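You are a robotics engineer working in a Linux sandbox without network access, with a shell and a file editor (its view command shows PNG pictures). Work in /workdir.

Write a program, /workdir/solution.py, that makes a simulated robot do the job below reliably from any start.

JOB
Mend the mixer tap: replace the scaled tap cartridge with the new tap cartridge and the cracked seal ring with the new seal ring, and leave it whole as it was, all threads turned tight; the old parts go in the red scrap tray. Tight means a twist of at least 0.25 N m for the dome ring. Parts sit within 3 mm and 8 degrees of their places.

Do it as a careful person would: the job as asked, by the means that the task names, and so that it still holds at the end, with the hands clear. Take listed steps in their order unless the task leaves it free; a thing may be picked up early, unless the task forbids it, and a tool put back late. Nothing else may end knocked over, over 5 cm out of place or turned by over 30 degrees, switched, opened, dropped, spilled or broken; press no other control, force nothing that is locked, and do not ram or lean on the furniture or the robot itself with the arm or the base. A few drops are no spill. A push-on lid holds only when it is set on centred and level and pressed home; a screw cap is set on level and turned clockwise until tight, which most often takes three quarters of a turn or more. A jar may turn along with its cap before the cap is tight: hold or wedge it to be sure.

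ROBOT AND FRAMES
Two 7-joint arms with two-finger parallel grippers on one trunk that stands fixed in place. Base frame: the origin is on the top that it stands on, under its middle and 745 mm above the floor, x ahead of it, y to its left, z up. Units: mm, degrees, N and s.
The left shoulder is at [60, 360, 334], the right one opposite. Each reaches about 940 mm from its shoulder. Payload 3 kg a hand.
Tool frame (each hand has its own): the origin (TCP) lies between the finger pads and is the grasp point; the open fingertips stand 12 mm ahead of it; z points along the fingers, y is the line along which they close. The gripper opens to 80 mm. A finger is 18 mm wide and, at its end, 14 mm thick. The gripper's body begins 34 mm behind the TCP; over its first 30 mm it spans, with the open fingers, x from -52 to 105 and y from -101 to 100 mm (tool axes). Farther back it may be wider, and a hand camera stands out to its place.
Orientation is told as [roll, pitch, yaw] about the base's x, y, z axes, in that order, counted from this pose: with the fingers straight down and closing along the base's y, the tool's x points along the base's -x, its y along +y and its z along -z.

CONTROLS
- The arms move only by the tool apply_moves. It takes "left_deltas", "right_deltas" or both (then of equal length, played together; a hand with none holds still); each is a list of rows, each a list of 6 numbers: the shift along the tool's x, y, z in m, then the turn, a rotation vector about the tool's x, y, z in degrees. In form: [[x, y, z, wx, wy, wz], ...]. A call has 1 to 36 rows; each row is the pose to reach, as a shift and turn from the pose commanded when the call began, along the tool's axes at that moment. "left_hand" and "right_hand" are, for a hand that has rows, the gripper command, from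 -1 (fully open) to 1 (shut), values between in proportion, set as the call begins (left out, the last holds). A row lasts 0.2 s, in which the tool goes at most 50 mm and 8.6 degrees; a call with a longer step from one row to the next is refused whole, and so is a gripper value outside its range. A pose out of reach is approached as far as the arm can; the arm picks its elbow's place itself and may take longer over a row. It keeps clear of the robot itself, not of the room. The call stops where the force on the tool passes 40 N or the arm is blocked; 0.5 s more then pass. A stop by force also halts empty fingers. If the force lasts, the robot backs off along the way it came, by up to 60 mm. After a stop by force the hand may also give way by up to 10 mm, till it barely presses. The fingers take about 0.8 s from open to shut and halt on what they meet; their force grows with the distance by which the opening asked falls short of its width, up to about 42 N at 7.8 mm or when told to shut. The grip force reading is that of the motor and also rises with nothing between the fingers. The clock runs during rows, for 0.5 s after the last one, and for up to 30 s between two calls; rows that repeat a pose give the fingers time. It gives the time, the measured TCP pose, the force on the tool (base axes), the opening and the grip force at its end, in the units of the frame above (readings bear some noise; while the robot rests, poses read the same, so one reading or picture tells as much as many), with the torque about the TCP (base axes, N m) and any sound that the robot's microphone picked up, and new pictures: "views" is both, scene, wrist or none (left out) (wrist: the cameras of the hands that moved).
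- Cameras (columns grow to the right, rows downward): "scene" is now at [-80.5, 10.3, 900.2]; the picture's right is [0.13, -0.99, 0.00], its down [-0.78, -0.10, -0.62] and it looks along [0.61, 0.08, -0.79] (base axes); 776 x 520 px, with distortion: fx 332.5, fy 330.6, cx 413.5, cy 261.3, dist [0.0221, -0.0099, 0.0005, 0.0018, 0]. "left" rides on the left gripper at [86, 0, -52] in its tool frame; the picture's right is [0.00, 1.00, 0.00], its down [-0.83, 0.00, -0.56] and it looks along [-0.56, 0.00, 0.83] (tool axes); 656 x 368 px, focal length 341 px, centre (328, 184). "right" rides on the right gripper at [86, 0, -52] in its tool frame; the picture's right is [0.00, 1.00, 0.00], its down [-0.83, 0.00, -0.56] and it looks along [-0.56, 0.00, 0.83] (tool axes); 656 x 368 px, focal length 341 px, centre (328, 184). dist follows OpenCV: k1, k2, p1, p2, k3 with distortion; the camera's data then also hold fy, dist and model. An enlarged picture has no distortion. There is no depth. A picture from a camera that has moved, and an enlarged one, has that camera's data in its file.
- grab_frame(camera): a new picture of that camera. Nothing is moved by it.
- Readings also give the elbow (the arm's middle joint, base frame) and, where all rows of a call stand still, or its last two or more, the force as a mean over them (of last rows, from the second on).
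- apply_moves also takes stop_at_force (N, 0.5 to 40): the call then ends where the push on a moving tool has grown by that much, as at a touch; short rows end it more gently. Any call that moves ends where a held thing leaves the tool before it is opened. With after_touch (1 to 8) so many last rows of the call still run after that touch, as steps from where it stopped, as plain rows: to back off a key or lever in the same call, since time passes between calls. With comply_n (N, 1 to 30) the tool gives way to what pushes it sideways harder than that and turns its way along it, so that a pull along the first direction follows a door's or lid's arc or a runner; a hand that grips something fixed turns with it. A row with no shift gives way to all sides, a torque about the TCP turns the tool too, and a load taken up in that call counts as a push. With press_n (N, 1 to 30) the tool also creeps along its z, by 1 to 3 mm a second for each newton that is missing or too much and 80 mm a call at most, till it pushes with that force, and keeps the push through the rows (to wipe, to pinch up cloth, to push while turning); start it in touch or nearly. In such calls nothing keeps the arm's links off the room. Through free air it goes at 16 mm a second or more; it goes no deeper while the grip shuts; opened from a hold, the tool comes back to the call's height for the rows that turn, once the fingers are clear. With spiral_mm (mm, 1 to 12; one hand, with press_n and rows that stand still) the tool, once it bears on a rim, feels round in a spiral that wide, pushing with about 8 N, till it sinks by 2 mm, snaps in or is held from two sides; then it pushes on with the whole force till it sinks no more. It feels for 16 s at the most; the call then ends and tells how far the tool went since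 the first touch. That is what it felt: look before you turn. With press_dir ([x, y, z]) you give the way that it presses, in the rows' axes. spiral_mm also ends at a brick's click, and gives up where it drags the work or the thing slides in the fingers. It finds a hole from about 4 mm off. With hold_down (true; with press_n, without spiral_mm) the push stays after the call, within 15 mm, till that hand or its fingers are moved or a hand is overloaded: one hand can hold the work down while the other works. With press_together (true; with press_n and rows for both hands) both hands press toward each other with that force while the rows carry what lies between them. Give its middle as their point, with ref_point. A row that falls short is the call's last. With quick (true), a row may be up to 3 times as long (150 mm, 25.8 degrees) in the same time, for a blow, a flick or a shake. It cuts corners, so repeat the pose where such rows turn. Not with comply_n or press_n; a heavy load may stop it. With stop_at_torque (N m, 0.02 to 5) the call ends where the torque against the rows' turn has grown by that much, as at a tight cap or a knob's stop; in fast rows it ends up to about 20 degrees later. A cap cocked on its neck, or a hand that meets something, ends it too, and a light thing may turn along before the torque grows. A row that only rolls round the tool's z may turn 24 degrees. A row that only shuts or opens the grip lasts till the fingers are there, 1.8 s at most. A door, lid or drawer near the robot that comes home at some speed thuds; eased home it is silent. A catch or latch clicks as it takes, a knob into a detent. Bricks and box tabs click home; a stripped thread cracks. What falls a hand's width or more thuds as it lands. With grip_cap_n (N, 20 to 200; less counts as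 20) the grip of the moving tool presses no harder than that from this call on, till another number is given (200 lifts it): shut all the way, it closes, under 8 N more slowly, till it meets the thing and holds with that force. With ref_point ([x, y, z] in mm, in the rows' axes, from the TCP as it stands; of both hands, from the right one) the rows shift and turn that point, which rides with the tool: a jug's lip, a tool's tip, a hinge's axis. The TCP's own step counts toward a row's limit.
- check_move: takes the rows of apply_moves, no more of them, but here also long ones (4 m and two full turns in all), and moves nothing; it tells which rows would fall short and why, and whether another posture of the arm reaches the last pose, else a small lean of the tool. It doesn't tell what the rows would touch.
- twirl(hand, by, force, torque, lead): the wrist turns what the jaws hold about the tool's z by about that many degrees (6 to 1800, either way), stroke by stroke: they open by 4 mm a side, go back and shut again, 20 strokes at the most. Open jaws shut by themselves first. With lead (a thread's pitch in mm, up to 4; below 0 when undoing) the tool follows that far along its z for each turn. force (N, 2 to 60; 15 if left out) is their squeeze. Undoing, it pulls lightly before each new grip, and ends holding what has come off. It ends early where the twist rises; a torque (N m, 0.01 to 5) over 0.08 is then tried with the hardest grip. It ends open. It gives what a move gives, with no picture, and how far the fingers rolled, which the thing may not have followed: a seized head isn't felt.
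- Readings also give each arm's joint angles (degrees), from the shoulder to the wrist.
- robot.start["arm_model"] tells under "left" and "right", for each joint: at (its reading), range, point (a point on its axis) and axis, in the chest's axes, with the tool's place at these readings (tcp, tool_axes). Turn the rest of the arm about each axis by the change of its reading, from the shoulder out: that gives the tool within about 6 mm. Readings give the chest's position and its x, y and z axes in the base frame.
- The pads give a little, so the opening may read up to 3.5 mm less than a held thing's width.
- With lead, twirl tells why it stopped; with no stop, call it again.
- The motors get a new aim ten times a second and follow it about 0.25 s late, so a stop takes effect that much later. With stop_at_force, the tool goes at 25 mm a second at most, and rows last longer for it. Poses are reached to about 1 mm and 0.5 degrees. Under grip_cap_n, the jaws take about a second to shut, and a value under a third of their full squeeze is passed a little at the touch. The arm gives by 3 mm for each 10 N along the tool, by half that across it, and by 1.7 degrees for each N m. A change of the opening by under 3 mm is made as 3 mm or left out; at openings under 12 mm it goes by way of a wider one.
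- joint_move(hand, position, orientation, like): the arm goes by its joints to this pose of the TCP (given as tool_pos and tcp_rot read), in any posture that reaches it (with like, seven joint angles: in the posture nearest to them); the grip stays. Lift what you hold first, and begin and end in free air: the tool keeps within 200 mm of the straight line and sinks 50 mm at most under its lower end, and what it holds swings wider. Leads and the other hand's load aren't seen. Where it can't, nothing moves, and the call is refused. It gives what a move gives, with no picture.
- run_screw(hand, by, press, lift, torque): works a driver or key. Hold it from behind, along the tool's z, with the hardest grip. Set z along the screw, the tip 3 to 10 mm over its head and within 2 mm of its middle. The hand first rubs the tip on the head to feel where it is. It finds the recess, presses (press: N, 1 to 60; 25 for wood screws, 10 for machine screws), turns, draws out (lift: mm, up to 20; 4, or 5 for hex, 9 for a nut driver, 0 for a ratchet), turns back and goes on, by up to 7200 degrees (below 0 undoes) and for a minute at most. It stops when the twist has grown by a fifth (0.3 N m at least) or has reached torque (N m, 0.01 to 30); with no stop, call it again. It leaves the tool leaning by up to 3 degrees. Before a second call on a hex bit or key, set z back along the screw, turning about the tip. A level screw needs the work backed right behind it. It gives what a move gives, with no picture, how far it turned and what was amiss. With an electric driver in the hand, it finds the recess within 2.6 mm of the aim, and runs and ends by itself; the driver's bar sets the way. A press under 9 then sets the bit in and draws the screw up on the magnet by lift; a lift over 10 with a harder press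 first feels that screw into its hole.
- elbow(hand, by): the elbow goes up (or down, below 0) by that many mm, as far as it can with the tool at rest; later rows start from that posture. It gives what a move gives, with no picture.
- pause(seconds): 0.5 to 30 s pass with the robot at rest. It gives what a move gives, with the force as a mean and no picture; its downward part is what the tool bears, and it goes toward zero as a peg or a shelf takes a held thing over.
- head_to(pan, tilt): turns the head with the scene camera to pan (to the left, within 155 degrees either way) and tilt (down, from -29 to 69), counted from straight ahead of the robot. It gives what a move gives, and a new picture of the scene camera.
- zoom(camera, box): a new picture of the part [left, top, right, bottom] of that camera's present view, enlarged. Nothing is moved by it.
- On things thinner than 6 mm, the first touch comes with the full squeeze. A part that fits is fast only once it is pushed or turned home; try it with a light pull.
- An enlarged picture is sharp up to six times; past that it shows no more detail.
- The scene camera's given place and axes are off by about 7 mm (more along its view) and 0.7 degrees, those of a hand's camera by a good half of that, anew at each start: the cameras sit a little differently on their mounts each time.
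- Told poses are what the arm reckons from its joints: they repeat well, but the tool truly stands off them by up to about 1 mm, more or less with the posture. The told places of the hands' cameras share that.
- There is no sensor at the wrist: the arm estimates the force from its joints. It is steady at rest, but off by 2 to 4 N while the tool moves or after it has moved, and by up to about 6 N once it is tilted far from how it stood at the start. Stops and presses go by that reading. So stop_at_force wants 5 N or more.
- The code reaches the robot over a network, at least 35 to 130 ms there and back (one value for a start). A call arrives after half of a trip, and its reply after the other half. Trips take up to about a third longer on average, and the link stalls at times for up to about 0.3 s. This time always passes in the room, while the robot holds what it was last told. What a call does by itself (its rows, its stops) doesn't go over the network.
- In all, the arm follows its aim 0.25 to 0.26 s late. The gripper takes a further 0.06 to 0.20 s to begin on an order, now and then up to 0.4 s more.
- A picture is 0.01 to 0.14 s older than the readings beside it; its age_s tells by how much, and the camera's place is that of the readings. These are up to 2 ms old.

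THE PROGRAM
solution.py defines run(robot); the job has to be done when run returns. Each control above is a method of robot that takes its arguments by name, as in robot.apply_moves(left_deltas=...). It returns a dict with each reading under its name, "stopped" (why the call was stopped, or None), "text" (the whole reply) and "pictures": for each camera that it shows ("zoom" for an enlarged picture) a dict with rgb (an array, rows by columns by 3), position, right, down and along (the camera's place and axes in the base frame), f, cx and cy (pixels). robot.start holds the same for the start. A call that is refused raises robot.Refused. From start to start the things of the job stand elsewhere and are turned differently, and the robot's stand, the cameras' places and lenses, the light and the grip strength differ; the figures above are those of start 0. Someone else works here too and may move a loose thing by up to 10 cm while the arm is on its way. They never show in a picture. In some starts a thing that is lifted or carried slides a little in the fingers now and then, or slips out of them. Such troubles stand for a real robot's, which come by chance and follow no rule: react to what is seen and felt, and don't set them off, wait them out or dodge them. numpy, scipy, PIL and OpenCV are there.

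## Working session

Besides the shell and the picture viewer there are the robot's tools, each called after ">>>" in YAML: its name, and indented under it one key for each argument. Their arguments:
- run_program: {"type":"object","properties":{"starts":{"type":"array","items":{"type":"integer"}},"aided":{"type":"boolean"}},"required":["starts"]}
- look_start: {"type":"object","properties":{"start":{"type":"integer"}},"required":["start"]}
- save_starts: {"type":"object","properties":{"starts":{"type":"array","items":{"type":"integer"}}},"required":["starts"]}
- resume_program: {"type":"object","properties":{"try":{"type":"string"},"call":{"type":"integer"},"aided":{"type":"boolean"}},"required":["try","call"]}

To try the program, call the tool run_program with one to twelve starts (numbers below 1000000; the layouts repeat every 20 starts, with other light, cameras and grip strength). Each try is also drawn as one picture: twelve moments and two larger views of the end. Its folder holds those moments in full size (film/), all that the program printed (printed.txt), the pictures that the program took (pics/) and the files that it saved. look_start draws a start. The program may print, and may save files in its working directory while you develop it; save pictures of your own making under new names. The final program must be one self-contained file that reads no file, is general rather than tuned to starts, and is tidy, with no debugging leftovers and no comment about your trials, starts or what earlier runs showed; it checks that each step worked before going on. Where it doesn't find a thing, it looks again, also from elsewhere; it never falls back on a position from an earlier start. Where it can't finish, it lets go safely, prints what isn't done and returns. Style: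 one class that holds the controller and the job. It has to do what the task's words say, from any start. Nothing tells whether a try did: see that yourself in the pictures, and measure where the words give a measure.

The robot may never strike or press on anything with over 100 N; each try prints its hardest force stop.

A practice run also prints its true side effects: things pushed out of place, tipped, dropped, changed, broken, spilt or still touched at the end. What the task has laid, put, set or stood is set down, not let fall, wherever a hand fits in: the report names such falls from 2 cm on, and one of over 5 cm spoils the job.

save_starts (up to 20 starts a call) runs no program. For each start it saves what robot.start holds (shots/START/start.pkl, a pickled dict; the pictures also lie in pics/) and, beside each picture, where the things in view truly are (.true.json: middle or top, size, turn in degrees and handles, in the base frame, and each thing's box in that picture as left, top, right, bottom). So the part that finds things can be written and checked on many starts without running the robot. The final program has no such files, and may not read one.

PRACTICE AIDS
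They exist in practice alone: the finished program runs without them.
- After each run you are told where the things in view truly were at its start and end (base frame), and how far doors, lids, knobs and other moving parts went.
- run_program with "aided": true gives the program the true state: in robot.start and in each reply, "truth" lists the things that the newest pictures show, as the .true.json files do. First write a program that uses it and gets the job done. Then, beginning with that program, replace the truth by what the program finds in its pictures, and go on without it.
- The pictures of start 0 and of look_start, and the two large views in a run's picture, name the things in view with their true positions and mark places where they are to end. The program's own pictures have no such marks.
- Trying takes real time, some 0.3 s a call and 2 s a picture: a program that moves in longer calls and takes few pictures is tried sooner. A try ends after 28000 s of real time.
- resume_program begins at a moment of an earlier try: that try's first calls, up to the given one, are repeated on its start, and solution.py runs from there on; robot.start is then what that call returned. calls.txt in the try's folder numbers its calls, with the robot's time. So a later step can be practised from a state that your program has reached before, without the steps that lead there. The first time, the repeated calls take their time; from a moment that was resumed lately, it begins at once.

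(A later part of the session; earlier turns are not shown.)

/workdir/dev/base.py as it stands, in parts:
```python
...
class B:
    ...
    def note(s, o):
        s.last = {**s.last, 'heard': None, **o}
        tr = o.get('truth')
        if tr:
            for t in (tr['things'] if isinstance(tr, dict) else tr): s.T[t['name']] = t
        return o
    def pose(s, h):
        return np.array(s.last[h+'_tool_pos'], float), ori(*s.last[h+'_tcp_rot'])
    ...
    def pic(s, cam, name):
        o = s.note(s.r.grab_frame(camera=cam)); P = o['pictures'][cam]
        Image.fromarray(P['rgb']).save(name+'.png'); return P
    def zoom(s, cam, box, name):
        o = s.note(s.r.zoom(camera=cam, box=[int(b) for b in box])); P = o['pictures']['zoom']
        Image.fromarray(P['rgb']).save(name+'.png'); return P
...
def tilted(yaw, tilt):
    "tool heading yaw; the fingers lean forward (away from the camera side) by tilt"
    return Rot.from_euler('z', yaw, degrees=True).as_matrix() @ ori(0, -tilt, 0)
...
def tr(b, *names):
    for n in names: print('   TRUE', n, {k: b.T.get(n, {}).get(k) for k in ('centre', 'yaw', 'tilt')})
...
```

```bash
cd /workdir && cat > dev/e8.py <<'EOF'
def run(robot):
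    b = B(robot); h = 'right'
    A = np.array([432.2, 19.8, 0]); L = np.array([351.3, -60.3, 0])
    def go(*a, **k):
        o = b.go(h, *a, **k)
        if b.last[h+'_grip_width'] < 5: raise SystemExit
    def st(tag):
        o = b.last
        print(tag, o['clock'], 'p', o[h+'_tool_pos'], 'F', o[h+'_wrist_force'], 'w', o[h+'_grip_width'], o.get('heard') or '', b.T['tap lever']['centre'], b.T['tap lever']['yaw'], b.T['tap lever']['tilt'])
    go(A + 170*Z, tilted(135, 0), grip=70); b.pic(h, 'l0')
    go(L + 170*Z, tilted(45, 0)); go(L + 36*Z, step=25); go(L + 26.5*Z, step=5); go(grip=0, views='wrist'); st('grip')
    go(L + 165*Z, step=15); go(A + 165*Z, tilted(135, 0), step=15); st('over')
    go(A + 150*Z, step=8); st('near')
    go(A + 120*Z, step=2, stop_at_force=12, views='wrist'); st('touch')
    go(press_n=10, hold=8, views='wrist'); st('press10')
    for f in (15, 20, 25, 30):
        go(press_n=f, hold=4, views='wrist'); st(f'press{f}')
    go(hold=1, views='wrist'); st('relax')
    for k in range(4):
        go(b.cmd[h][0] + 1*Z, step=1, hold=2, views='wrist'); st('pull')
    go(b.cmd[h][0] - 4*Z, step=1, hold=2, views='wrist'); st('back')
    go(grip=70); go(A + 190*Z); b.pic(h, 'l5'); st('end')
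EOF
cat dev/base.py dev/e8.py > solution.py
```

```text
(no output)
```

>>> resume_program:
  try: "019_start2"
  call: 161
  aided: true

```text
start 2: the program ran to its end; ended at 297 s after 24 calls; force stops 0; side effects: none; picture: runs/022_start2/film.png
truly, at the start (base frame, mm): tap cartridge middle [508.0, 147.0, 46.0], turned 19.0 degrees; seal ring middle [541.0, 202.0, 23.0], turned 45.0 degrees; dome ring middle [431.0, 21.0, 98.0], turned 45.0 degrees; tap lever middle [454.0, -2.0, 131.0], turned 45.0 degrees; red scrap tray top [603.0, 90.0, 16.0], turned 45.0 degrees; tap body middle [450.0, 2.0, 54.0], turned 45.0 degrees; mixer tap board middle [442.0, 11.0, 11.0], turned 45.0 degrees; scrap tray middle [603.0, 90.0, 25.0], turned 45.0 degrees; blue pyjama top middle [350.0, 582.0, 39.0], its own corners (two of the hem, then the upper outer ends) [[538.0, 566.0, 2.0], [334.0, 769.0, 2.0], [316.0, 647.0, 47.0], [410.0, 546.0, 47.0]], the middle of its top edge [420.0, 654.0, 47.0], 43% lying open
truly, at the end (base frame, mm): dome ring middle [433.0, 21.0, 98.0], turned -161.0 degrees; tap lever middle [457.0, -2.0, 128.0], turned 48.0 degrees; scaled tap cartridge middle [581.0, 65.0, 50.0], turned 135.0 degrees; cracked seal ring middle [629.0, 113.0, 19.0], turned -45.0 degrees; tap body middle [451.0, 2.0, 54.0], turned 45.0 degrees; mixer tap board middle [443.0, 11.0, 11.0], turned 45.0 degrees; scrap tray middle [604.0, 90.0, 25.0], turned 45.0 degrees; mixer tap leaflet middle [248.0, 187.0, 133.0], turned 43.0 degrees; blue pyjama top middle [350.0, 582.0, 39.0], its own corners (two of the hem, then the upper outer ends) [[538.0, 566.0, 2.0], [334.0, 769.0, 2.0], [316.0, 647.0, 47.0], [410.0, 546.0, 47.0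]], the middle of its top edge [420.0, 654.0, 47.0], 43% lying open
grip 268.4 p [351.4, -60.2, 26.4] F [2.3, 1.0, -0.7] w 44.0  [329.0, -83.0, 28.0] -45.0 0
over 274.1 p [432.4, 19.7, 165.1] F [-0.8, -0.9, 1.0] w 44.0  [456.0, -4.0, 167.0] 45.0 0
near 275.3 p [432.3, 19.8, 149.9] F [0.3, 0.3, -2.1] w 44.0  [456.0, -4.0, 151.0] 45.0 0
   STOP 277.4 stopped in row 7 (right hand): the force on the tool changed by as much as was asked; the 
touch 277.4 p [432.0, 20.1, 143.6] F [-0.6, -1.1, 1.4] w 44.0  [455.0, -3.0, 145.0] 45.0 0
press10 279.8 p [432.0, 20.2, 143.5] F [-4.6, -4.5, 8.6] w 44.0  [456.0, -3.0, 145.0] 45.0 0
press15 281.4 p [432.0, 20.1, 143.4] F [-4.6, -2.8, 12.2] w 44.0  [455.0, -3.0, 145.0] 45.0 0
press20 283.0 p [431.7, 20.4, 130.2] F [-7.0, -3.8, 18.5] w 44.0  [455.0, -3.0, 132.0] 46.0 0
press25 284.7 p [431.7, 20.5, 130.0] F [-6.9, -5.1, 24.7] w 44.0  [455.0, -3.0, 132.0] 45.0 0
press30 286.3 p [431.7, 21.2, 129.2] F [-9.4, -7.6, 30.3] w 44.0 snap [455.0, -2.0, 131.0] 46.0 0
relax 287.3 p [431.8, 21.3, 129.1] F [-9.1, -7.2, 30.3] w 44.0  [455.0, -2.0, 131.0] 46.0 0
pull 288.6 p [431.8, 21.3, 129.1] F [-8.6, -6.8, 28.0] w 44.0  [455.0, -2.0, 131.0] 46.0 0
pull 289.8 p [431.9, 21.4, 129.1] F [-7.9, -6.1, 25.8] w 44.0  [456.0, -2.0, 131.0] 46.0 0
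pull 291.0 p [432.0, 21.5, 129.1] F [-7.0, -5.0, 23.2] w 44.0  [456.0, -2.0, 131.0] 46.0 0
pull 292.2 p [432.0, 21.5, 129.1] F [-6.3, -4.3, 21.0] w 44.0  [456.0, -2.0, 131.0] 46.0 0
back 294.1 p [432.2, 21.6, 129.1] F [-9.1, -7.1, 30.4] w 44.0  [456.0, -2.0, 131.0] 46.0 0
end 296.7 p [432.9, 18.4, 176.2] F [0.5, -0.7, -0.7] w 70.1  [457.0, -2.0, 128.0] 48.0 4
```

```bash
cd /workdir && python - <<'EOF'
s=open('dev/e8.py').read()
i=s.index("    go(press_n=10")
s=s[:i]+'''    go(press_n=20, hold=10, views='wrist'); st('press20')
    go(press_n=30, hold=5, views='wrist'); st('press30'); tr(b, 'tap cartridge', 'tap body')
    go(b.cmd[h][0] + 8*Z, step=2, hold=2, views='wrist'); st('relax')
    for k in range(4):
        go(b.cmd[h][0] + 2*Z, step=1, hold=2, views='wrist'); st('pull')
        if b.last[h+'_wrist_force'][2] < -5: break
    go(b.cmd[h][0] - 2*Z, step=1, hold=2, views='wrist'); st('back')
    go(grip=70, views='wrist'); st('open'); go(A + 190*Z); b.pic(h, 'l5'); st('end')
    b.note(robot.pause(seconds=3)); b.pic(h, 'l6'); st('end')
'''
open('dev/e8.py','w').write(s)
EOF
cat dev/base.py dev/e8.py > solution.py
```

```text
(no output)
```

>>> resume_program:
  try: "019_start2"
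  call: 161
  aided: true

```text
start 2: the program ran to its end; ended at 297 s after 22 calls; force stops 0; side effects: none; picture: runs/023_start2/film.png
truly, at the start (base frame, mm): tap cartridge middle [508.0, 147.0, 46.0], turned 19.0 degrees; seal ring middle [541.0, 202.0, 23.0], turned 45.0 degrees; dome ring middle [431.0, 21.0, 98.0], turned 45.0 degrees; tap lever middle [454.0, -2.0, 131.0], turned 45.0 degrees; red scrap tray top [603.0, 90.0, 16.0], turned 45.0 degrees; tap body middle [450.0, 2.0, 54.0], turned 45.0 degrees; mixer tap board middle [442.0, 11.0, 11.0], turned 45.0 degrees; scrap tray middle [603.0, 90.0, 25.0], turned 45.0 degrees; blue pyjama top middle [350.0, 582.0, 39.0], its own corners (two of the hem, then the upper outer ends) [[538.0, 566.0, 2.0], [334.0, 769.0, 2.0], [316.0, 647.0, 47.0], [410.0, 546.0, 47.0]], the middle of its top edge [420.0, 654.0, 47.0], 43% lying open
truly, at the end (base frame, mm): dome ring middle [432.0, 20.0, 98.0], turned -161.0 degrees; tap lever middle [455.0, -2.0, 131.0], turned 46.0 degrees; scaled tap cartridge middle [580.0, 65.0, 50.0], turned 135.0 degrees; cracked seal ring middle [629.0, 113.0, 19.0], turned -45.0 degrees; tap body middle [451.0, 2.0, 54.0], turned 45.0 degrees; mixer tap board middle [442.0, 10.0, 11.0], turned 45.0 degrees; scrap tray middle [604.0, 89.0, 25.0], turned 45.0 degrees; mixer tap leaflet middle [248.0, 187.0, 133.0], turned 43.0 degrees; blue pyjama top middle [350.0, 582.0, 39.0], its own corners (two of the hem, then the upper outer ends) [[538.0, 566.0, 2.0], [334.0, 769.0, 2.0], [316.0, 647.0, 47.0], [410.0, 546.0, 47.0]], the middle of its top edge [420.0, 654.0, 47.0], 43% lying open
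grip 268.4 p [351.4, -60.2, 26.4] F [2.3, 1.0, -0.7] w 44.0  [329.0, -83.0, 28.0] -45.0 0
over 274.1 p [432.4, 19.7, 165.1] F [-0.8, -0.9, 1.0] w 44.0  [456.0, -4.0, 167.0] 45.0 0
near 275.3 p [432.3, 19.8, 149.9] F [0.3, 0.3, -2.1] w 44.0  [456.0, -4.0, 151.0] 45.0 0
   STOP 277.4 stopped in row 7 (right hand): the force on the tool changed by as much as was asked; the 
touch 277.4 p [432.0, 20.1, 143.6] F [-0.6, -1.1, 1.4] w 44.0  [455.0, -3.0, 145.0] 45.0 0
press20 280.2 p [432.0, 20.4, 136.6] F [-3.0, -0.5, -0.5] w 44.0  [455.0, -3.0, 138.0] 45.0 0
press30 282.0 p [431.7, 20.9, 129.0] F [-12.5, -6.3, 26.1] w 44.0 snap [455.0, -2.0, 131.0] 46.0 0
   TRUE tap cartridge {'centre': [433.0, 19.0, 98.0], 'yaw': 48.0, 'tilt': 0}
   TRUE tap body {'centre': [451.0, 2.0, 54.0], 'yaw': 45.0, 'tilt': 0}
relax 284.0 p [431.7, 20.9, 129.0] F [-4.2, -0.3, 8.1] w 44.0  [455.0, -2.0, 131.0] 46.0 0
pull 285.6 p [431.7, 20.9, 129.0] F [-2.8, 1.4, 3.5] w 44.0  [455.0, -2.0, 131.0] 46.0 0
pull 287.3 p [431.7, 20.9, 129.0] F [-1.3, 3.3, -1.0] w 44.0  [455.0, -2.0, 131.0] 46.0 0
pull 288.9 p [431.7, 20.9, 129.0] F [0.1, 4.8, -5.6] w 44.0  [455.0, -2.0, 131.0] 46.0 0
back 290.5 p [431.7, 20.9, 129.0] F [-0.6, 4.0, -3.3] w 44.0  [455.0, -2.0, 131.0] 46.0 0
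open 291.8 p [432.9, 20.3, 129.0] F [-0.7, 1.7, 0.3] w 70.1  [455.0, -2.0, 131.0] 46.0 0
end 292.8 p [433.0, 18.8, 178.1] F [0.3, 1.8, -0.6] w 70.1  [455.0, -2.0, 131.0] 46.0 0
end 296.7 p [432.9, 18.8, 178.5] F [-0.3, 1.9, -0.7] w 70.1  [455.0, -2.0, 131.0] 46.0 0
```

```bash
cd /workdir && cat > dev/lay.py <<'EOF'
import json,glob,numpy as np
BX=np.array([1,1])/2**.5; BY=np.array([-1,1])/2**.5
for s in range(20):
    T={}
    for f in glob.glob(f'shots/{s}/pics/*.true.json'):
        for t in json.load(open(f))['things']: T[t['name']]=t
    b=np.array(T['mixer tap board']['centre'][:2]); A=b+15*BY
    def rel(n):
        if n not in T: return None
        p=np.array(T[n]['centre'][:2]); d=p-A
        return f"({d@BX:4.0f},{d@BY:4.0f}) y{T[n]['yaw']:5.0f} rR{np.hypot(*(p-[60,-360])):4.0f} rL{np.hypot(*(p-[60,360])):4.0f}"
    print(s,b,'cart',rel('tap cartridge'),T['tap cartridge'].get('tilt'),'| tray',rel('scrap tray'),'| leaf',(rel('mixer tap leaflet') or '')[:18],'| seal',rel('seal ring')[-13:])
EOF
python dev/lay.py; python - <<'EOF'
import pickle
d=pickle.load(open('/workdir/shots/0/start.pkl','rb'))
print(d.keys()); print(d['arm_model']['right']); print({k:(v if k!='rgb' else v.shape) for k,v in d['pictures']['scene'].items()}); print({k:(v if k!='rgb' else v.shape) for k,v in d['pictures']['right'].items()})
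for s in range(20):
    d=pickle.load(open(f'/workdir/shots/{s}/start.pkl','rb'))
    P=d['pictures']; print(s, round(P['right']['f'],1), P['right']['cx'], round(P['left']['f'],1), round(P['scene']['f'],1), P['scene']['position'], d['head pan, tilt'] if 'head pan, tilt' in d else '', d['right_tool_pos'], d['left_tool_pos'])
EOF
```

```text
0 [513.  11.] cart (  67, 100) y  -72 rR 652 rL 473 0 | tray ( 170, -73) y   45 rR 761 rL 671 | leaf ( -55, 273) y   44 | seal rR 788 rL 574
1 [513.  11.] cart ( 110,  18) y  -11 rR 693 rL 565 0 | tray ( 170, -73) y   45 rR 761 rL 671 | leaf ( -78, 261) y   54 | seal rR 788 rL 574
2 [442.  11.] cart ( 143,  34) y   19 rR 677 rL 496 0 | tray ( 170, -73) y   45 rR 705 rL 606 | leaf  | seal rR 740 rL 506
3 [513.  11.] cart ( 168, 105) y -131 rR 753 rL 508 0 | tray ( 197, -43) y -129 rR 784 rL 654 | leaf ( -80, 263) y   49 | seal rR 788 rL 574
4 [442.  11.] cart ( 109,  34) y   74 rR 643 rL 486 0 | tray ( 170, -73) y   45 rR 705 rL 606 | leaf ( -33, 242) y   42 | seal rR 740 rL 506
5 [513.  11.] cart (  28,  96) y  180 rR 613 rL 467 0 | tray ( 170, -73) y   45 rR 761 rL 671 | leaf  | seal rR 788 rL 574
6 [442.  11.] cart (  30, 100) y -174 rR 572 rL 406 0 | tray ( 170, -73) y   45 rR 705 rL 606 | leaf ( -12, 270) y   39 | seal rR 740 rL 506
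7 [442.  11.] cart ( 322,  97) y  -42 rR 861 rL 532 90 | tray ( 148, -81) y -134 rR 684 rL 607 | leaf (   3, 273) y   53 | seal rR 740 rL 506
8 [442.  11.] cart (  95,  63) y  -77 rR 632 rL 454 0 | tray ( 126, -84) y  142 rR 663 rL 605 | leaf ( -22, 283) y   31 | seal rR 740 rL 506
9 [407.  46.] cart ( 137,  92) y  117 rR 686 rL 394 0 | tray ( 170, -73) y   45 rR 702 rL 560 | leaf  | seal rR 745 rL 463
10 [442.  11.] cart ( 243, 105) y  -34 rR 783 rL 478 0 | tray ( 175, -43) y -125 rR 708 rL 579 | leaf  | seal rR 740 rL 506
11 [442.  11.] cart ( 309,  17) y  136 rR 842 rL 588 90 | tray ( 170, -73) y   45 rR 705 rL 606 | leaf  | seal rR 740 rL 506
12 [513.  11.] cart ( 315,  47) y  -45 rR 898 rL 637 90 | tray ( 170, -73) y   45 rR 761 rL 671 | leaf ( -93, 246) y   51 | seal rR 788 rL 574
13 [407. -25.] cart ( 102,  66) y -122 rR 589 rL 443 0 | tray ( 163, -64) y -154 rR 647 rL 583 | leaf (   4, 257) y   45 | seal rR 690 rL 486
14 [442.  81.] cart ( 144,  87) y  122 rR 740 rL 425 0 | tray ( 170, -72) y   45 rR 753 rL 578 | leaf ( -15, 229) y   44 | seal rR 794 rL 489
15 [513.  11.] cart ( 148,  18) y  -47 rR 731 rL 578 0 | tray ( 170, -73) y   45 rR 761 rL 671 | leaf ( -59, 261) y   37 | seal rR 788 rL 574
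16 [513.  11.] cart (   8, 105) y -142 rR 594 rL 455 0 | tray ( 170, -73) y   45 rR 761 rL 671 | leaf ( -57, 247) y   43 | seal rR 788 rL 574
17 [442.  11.] cart (  95,  99) y  -75 rR 637 rL 420 0 | tray ( 124, -59) y  -48 rR 659 rL 580 | leaf (   3, 248) y   41 | seal rR 740 rL 506
18 [442.  11.] cart (  83,  84) y   79 rR 623 rL 431 0 | tray ( 136, -74) y  151 rR 672 rL 598 | leaf ( -23, 260) y   48 | seal rR 740 rL 506
19 [442.  11.] cart ( 145,  45) y   30 rR 679 rL 487 0 | tray ( 170, -73) y   45 rR 705 rL 606 | leaf  | seal rR 740 rL 506
dict_keys(['stopped', 'text', 'clock', 'left_tool_pos', 'left_tcp_rot', 'left_wrist_force', 'left_ft_torque', 'left_grip_width', 'left_grip_force', 'left_joint angles', 'left_elbow', 'right_tool_pos', 'right_tcp_rot', 'right_wrist_force', 'right_ft_torque', 'right_grip_width', 'right_grip_force', 'right_joint angles', 'right_elbow', 'chest position', 'chest axes', 'head pan, tilt', 'pictures', 'arm_model'])
{'at': [16.62, 11.11, 5.84, 108.03, -1.27, 61.03, 23.02], 'range': [[-164.0, 164.0], [-99.0, 99.0], [-164.0, 164.0], [6.0, 174.0], [-164.0, 164.0], [-33.0, 179.0], [-209.0, 119.0]], 'point': [[60.0, -360.0, 0.0], [60.0, -360.0, 0.0], [118.4, -342.6, 310.1], [193.1, -311.5, 294.3], [539.7, -166.5, 179.7], [539.7, -166.5, 179.7], [620.5, -132.2, 72.6]], 'axis': [[0.0, 0.0, 1.0], [-0.2861, 0.9582, 0.0], [0.1847, 0.0551, 0.9813], [-0.3803, 0.9246, 0.0196], [0.8045, 0.3412, -0.4861], [-0.3903, 0.9207, 0.0002], [-0.0019, -0.0005, -1.0]], 'slides': [False, False, False, False, False, False, False], 'tcp': [620.3, -132.3, -27.4], 'tool_axes': [[-1.0, 0.0007, 0.0019], [0.0007, 1.0, -0.0005], [-0.0019, -0.0005, -1.0]]}
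{'position': array([-80.5,  10.3, 900.2]), 'right': array([ 0.129 , -0.9916,  0.    ]), 'down': array([-0.7803, -0.1015, -0.6171]), 'along': array([ 0.612 ,  0.0796, -0.7869]), 'f': 332.5, 'cx': 413.5, 'cy': 261.3, 'fy': 330.6, 'dist': array([ 0.0221, -0.0099,  0.0005,  0.0018,  0.    ]), 'model': 'radial', 'age_s': 0.042, 'rgb': (520, 776, 3)}
{'position': array([ 533.6, -132.5,  358.3]), 'right': array([ 1.2e-03,  1.0e+00, -1.0e-04]), 'down': array([ 0.8283, -0.0009,  0.5603]), 'along': array([ 5.603e-01, -7.000e-04, -8.283e-01]), 'f': 340.8, 'cx': 328.0, 'cy': 184.0, 'age_s': 0.029, 'rgb': (368, 656, 3)}
0 340.8 328.0 340.8 332.5 [-80.5  10.3 900.2] [7.4, 51.9] [620.2, -132.4, 306.5] [474.7, 330.9, 366.2]
1 340.8 328.0 340.8 315.9 [-8.080e+01 -3.000e-01  8.988e+02] [-0.2, 52.9] [636.6, -136.0, 291.4] [505.0, 224.4, 397.4]
2 340.8 328.0 340.8 372.1 [-81.7  35.1 908.1] [24.1, 46.4] [505.0, -121.3, 357.5] [558.2, 363.1, 369.3]
3 340.8 328.0 340.8 374.7 [-82.   15.3 899.2] [11.1, 52.6] [523.0, -145.7, 297.9] [523.1, 315.6, 306.3]
4 340.8 328.0 340.8 359.6 [-82.2   4.8 897.2] [3.6, 54.0] [569.8, -121.1, 328.7] [481.3, 285.8, 309.3]
5 340.8 328.0 340.8 328.1 [-82.5   6.5 897.1] [4.8, 54.1] [558.8, -155.4, 349.5] [630.8, 284.0, 327.2]
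6 340.8 328.0 340.8 393.8 [-89.5 -19.9 891.9] [-15.7, 58.0] [603.5, -190.3, 359.8] [483.5, 338.3, 336.2]
7 340.8 328.0 340.8 350.9 [-83.5   7.7 896. ] [5.7, 54.9] [635.5, -155.1, 374.4] [457.0, 281.1, 349.4]
8 340.8 328.0 340.8 395.8 [-83.7  17.2 891.1] [12.7, 55.9] [668.4, -174.5, 394.7] [530.6, 270.5, 354.8]
9 340.8 328.0 340.8 412.5 [-85.   12.2 895. ] [9.3, 55.7] [666.8, -46.7, 357.2] [531.3, 415.1, 322.5]
10 340.8 328.0 340.8 377.5 [-83.   10.5 896.9] [7.7, 54.2] [544.9, -113.5, 354.2] [571.0, 377.4, 324.1]
11 340.8 328.0 340.8 400.5 [-81.9   3.8 897.5] [2.8, 53.8] [647.9, -223.3, 299.2] [605.0, 325.0, 368.8]
12 340.8 328.0 340.8 330.3 [-82.5  18.2 899.3] [13.2, 52.5] [499.5, -182.1, 353.9] [507.4, 326.7, 345.5]
13 340.8 328.0 340.8 355.2 [-77.4  27.8 910.3] [18.6, 44.9] [645.9, -218.4, 298.7] [528.6, 300.5, 332.2]
14 340.8 328.0 340.8 401.3 [-83.4  11.4 896.7] [8.4, 54.4] [564.1, -84.5, 366.3] [514.9, 432.3, 325.7]
15 340.8 328.0 340.8 368.9 [-80.3   9.9 900.1] [7.0, 51.9] [532.1, -119.7, 373.4] [547.2, 370.6, 329.6]
16 340.8 328.0 340.8 368.1 [-82.9  -1.6 896.2] [-1.2, 54.7] [513.1, -170.3, 336.4] [578.1, 311.3, 301.2]
17 340.8 328.0 340.8 320.2 [-88.8  19.  892.5] [14.9, 57.6] [575.8, -187.3, 364.6] [521.9, 332.8, 375.4]
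18 340.8 328.0 340.8 396.5 [-84.1  12.  896. ] [9.0, 54.9] [662.2, -154.7, 301.8] [526.1, 256.9, 385.4]
19 340.8 328.0 340.8 313.5 [-84.6  -2.3 894.4] [-1.8, 56.1] [495.0, -180.4, 376.7] [623.9, 312.2, 328.0]
```

View /workdir/m_scene.png

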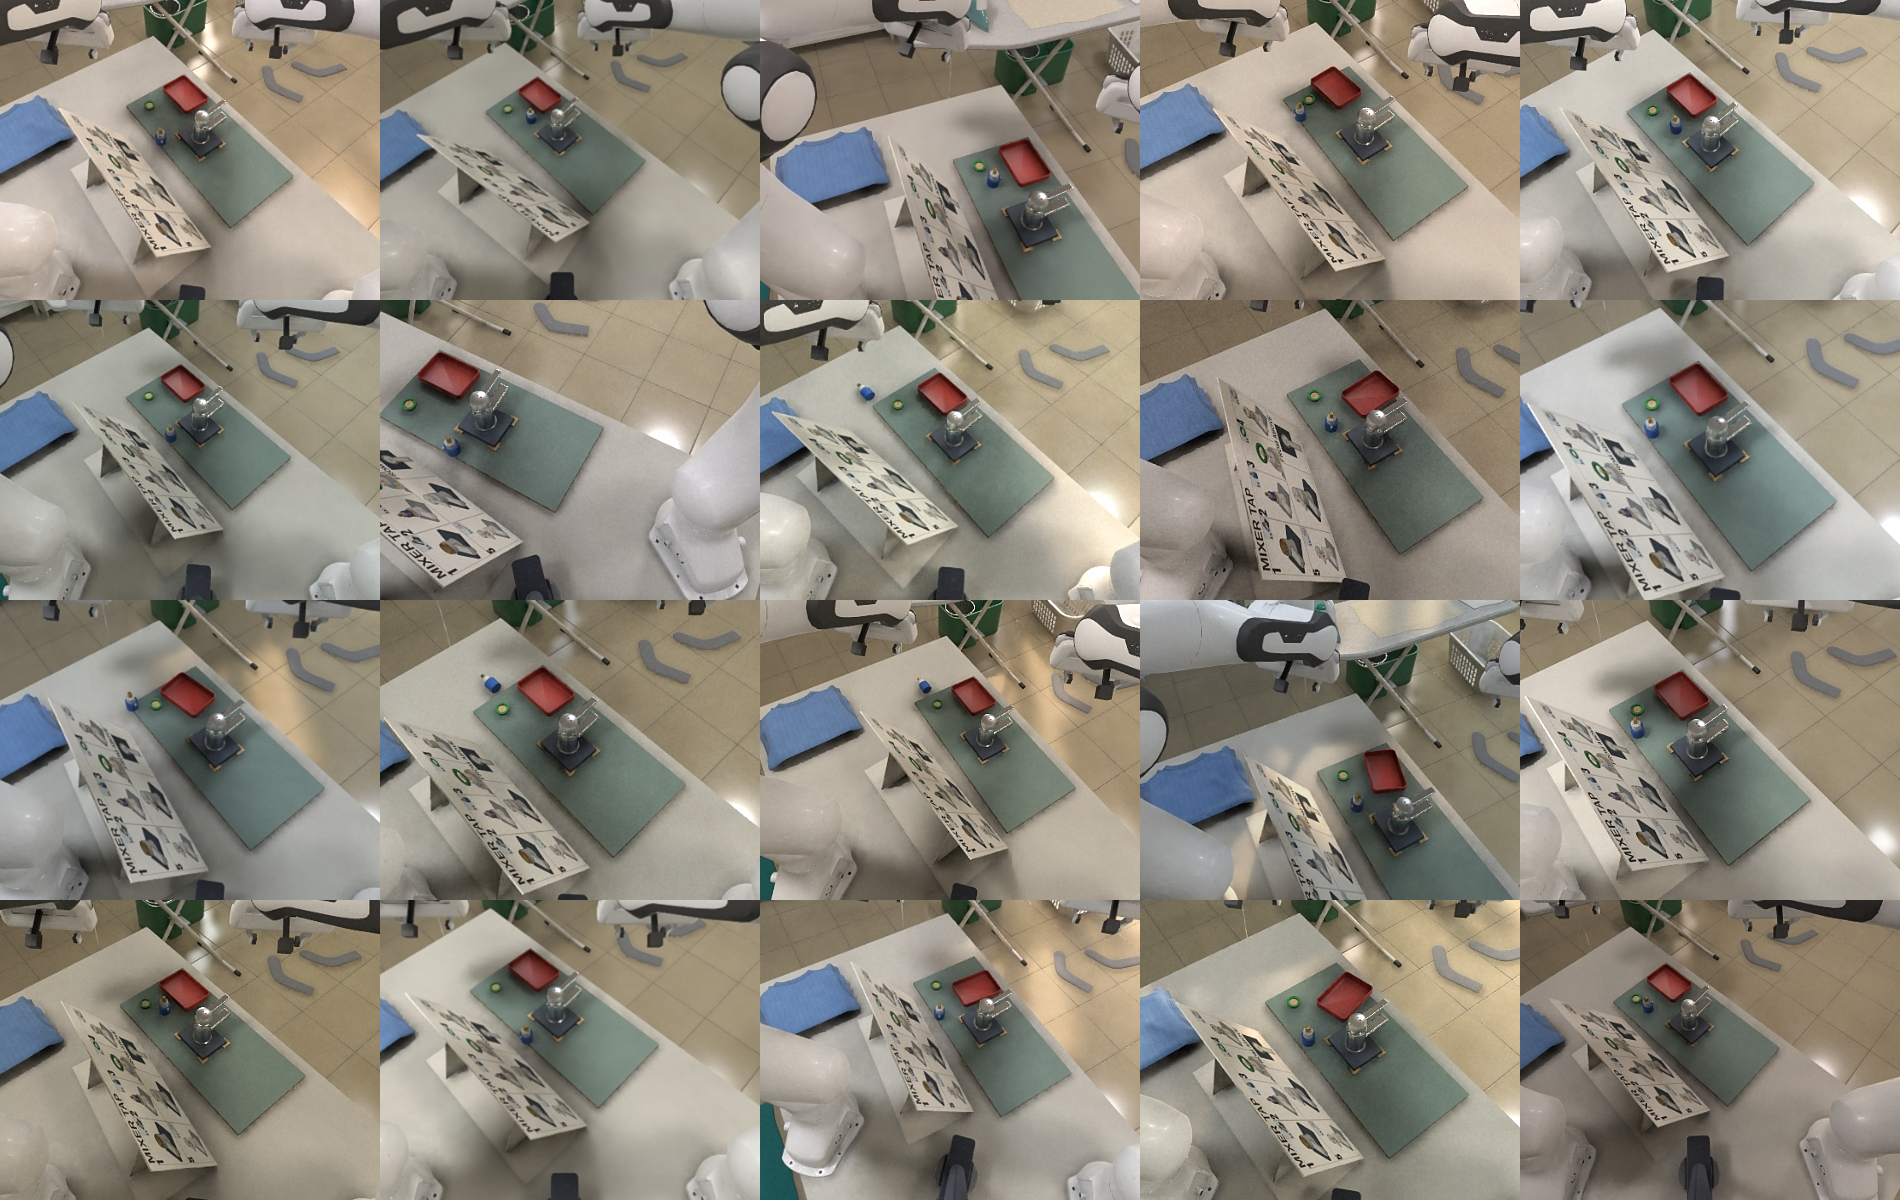

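```bash
cd /workdir && ls runs/017_start2/pics | tail -8; cat runs/017_start2/pics/$(ls runs/017_start2/pics | grep -v true | grep json | tail -1); echo; cat > dev/e10.py <<'EOF'
import pickle
def run(robot):
    b = B(robot); h = 'right'; log = []
    def snap(cam, tag):
        o = b.note(robot.grab_frame(camera=cam)); keep(o, cam, cam, tag)
    def keep(o, key, cam, tag):
        P = dict(o['pictures'][key]); P['rgb'] = cv2.imencode('.png', P['rgb'])[1]
        log.append(dict(tag=tag, cam=cam, P=P, truth=dict(b.T), pose=b.pose(cam) if cam != 'scene' else None, w=b.last.get(cam + '_grip_width')))
    T = b.T; A = np.array(T['mixer tap board']['centre']) * [1, 1, 0] + 15*BY
    keep(robot.start, 'scene', 'scene', 'start')
    b.go(h, A + 300*Z, tilted(45, 0), hold=1); snap(h, 'high45')
    b.go(h, A + 195*Z, tilted(-45, 0), hold=1); snap(h, 'tap-45')
    for y in (45, 135, 225):
        b.go(h, A + 195*Z, tilted(y, 0), hold=1); snap(h, f'tap{y}')
    keep(b.note(robot.zoom(camera=h, box=[164, 20, 492, 204])), 'zoom', h, 'zoom225')
    b.go(h, A + 300*Z, tilted(135, 0), hold=1); snap(h, 'high135')
    C = np.array(T['tap cartridge']['centre']) * [1, 1, 0]; S = np.array(T['seal ring']['centre']) * [1, 1, 0]; Y = np.array(T['scrap tray']['centre']) * [1, 1, 0]
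    b.go(h, Y + 190*Z, tilted(135, 0), hold=1); snap(h, 'tray')
    b.go(h, S + 130*Z, tilted(135, 0), hold=1); snap(h, 'seal')
    if T['tap cartridge']['tilt'] < 10:
        b.go(h, S + 200*Z); b.go(h, C + 190*Z, tilted(135, 0), hold=1); snap(h, 'cart135')
        b.go(h, C + 190*Z, tilted(225, 0), hold=1); snap(h, 'cart225')
    else:
        b.go(h, S + 250*Z); b.go(h, [560, -250, 330], tilted(90, 0)); h = 'left'
        b.go(h, C + 300*Z, tilted(-90, 0), hold=1)
        for y in (-135, -45):
            b.go(h, C + 130*Z, tilted(y, 0), hold=1); snap(h, f'lying{y}')
        b.go(h, C + 300*Z)
        for y in (-45, -135, -225):
            b.go(h, A + 215*Z, tilted(y, 0), hold=1); snap(h, f'tap{y}')
    pickle.dump(log, open('log.pkl', 'wb'))
EOF
cat dev/base.py dev/e10.py > solution.py
```

```text
150_right.json
150_right.png
155_right.json
155_right.png
157_right.json
157_right.png
159_right.json
159_right.png
{"position": [491.9, 82.8, 154.3], "right": [0.7048, -0.7094, -0.003], "down": [-0.5858, -0.5844, 0.5615], "along": [-0.4001, -0.3941, -0.8275], "f": 340.8, "cx": 328.0, "cy": 184.0, "age_s": 0.018}
```

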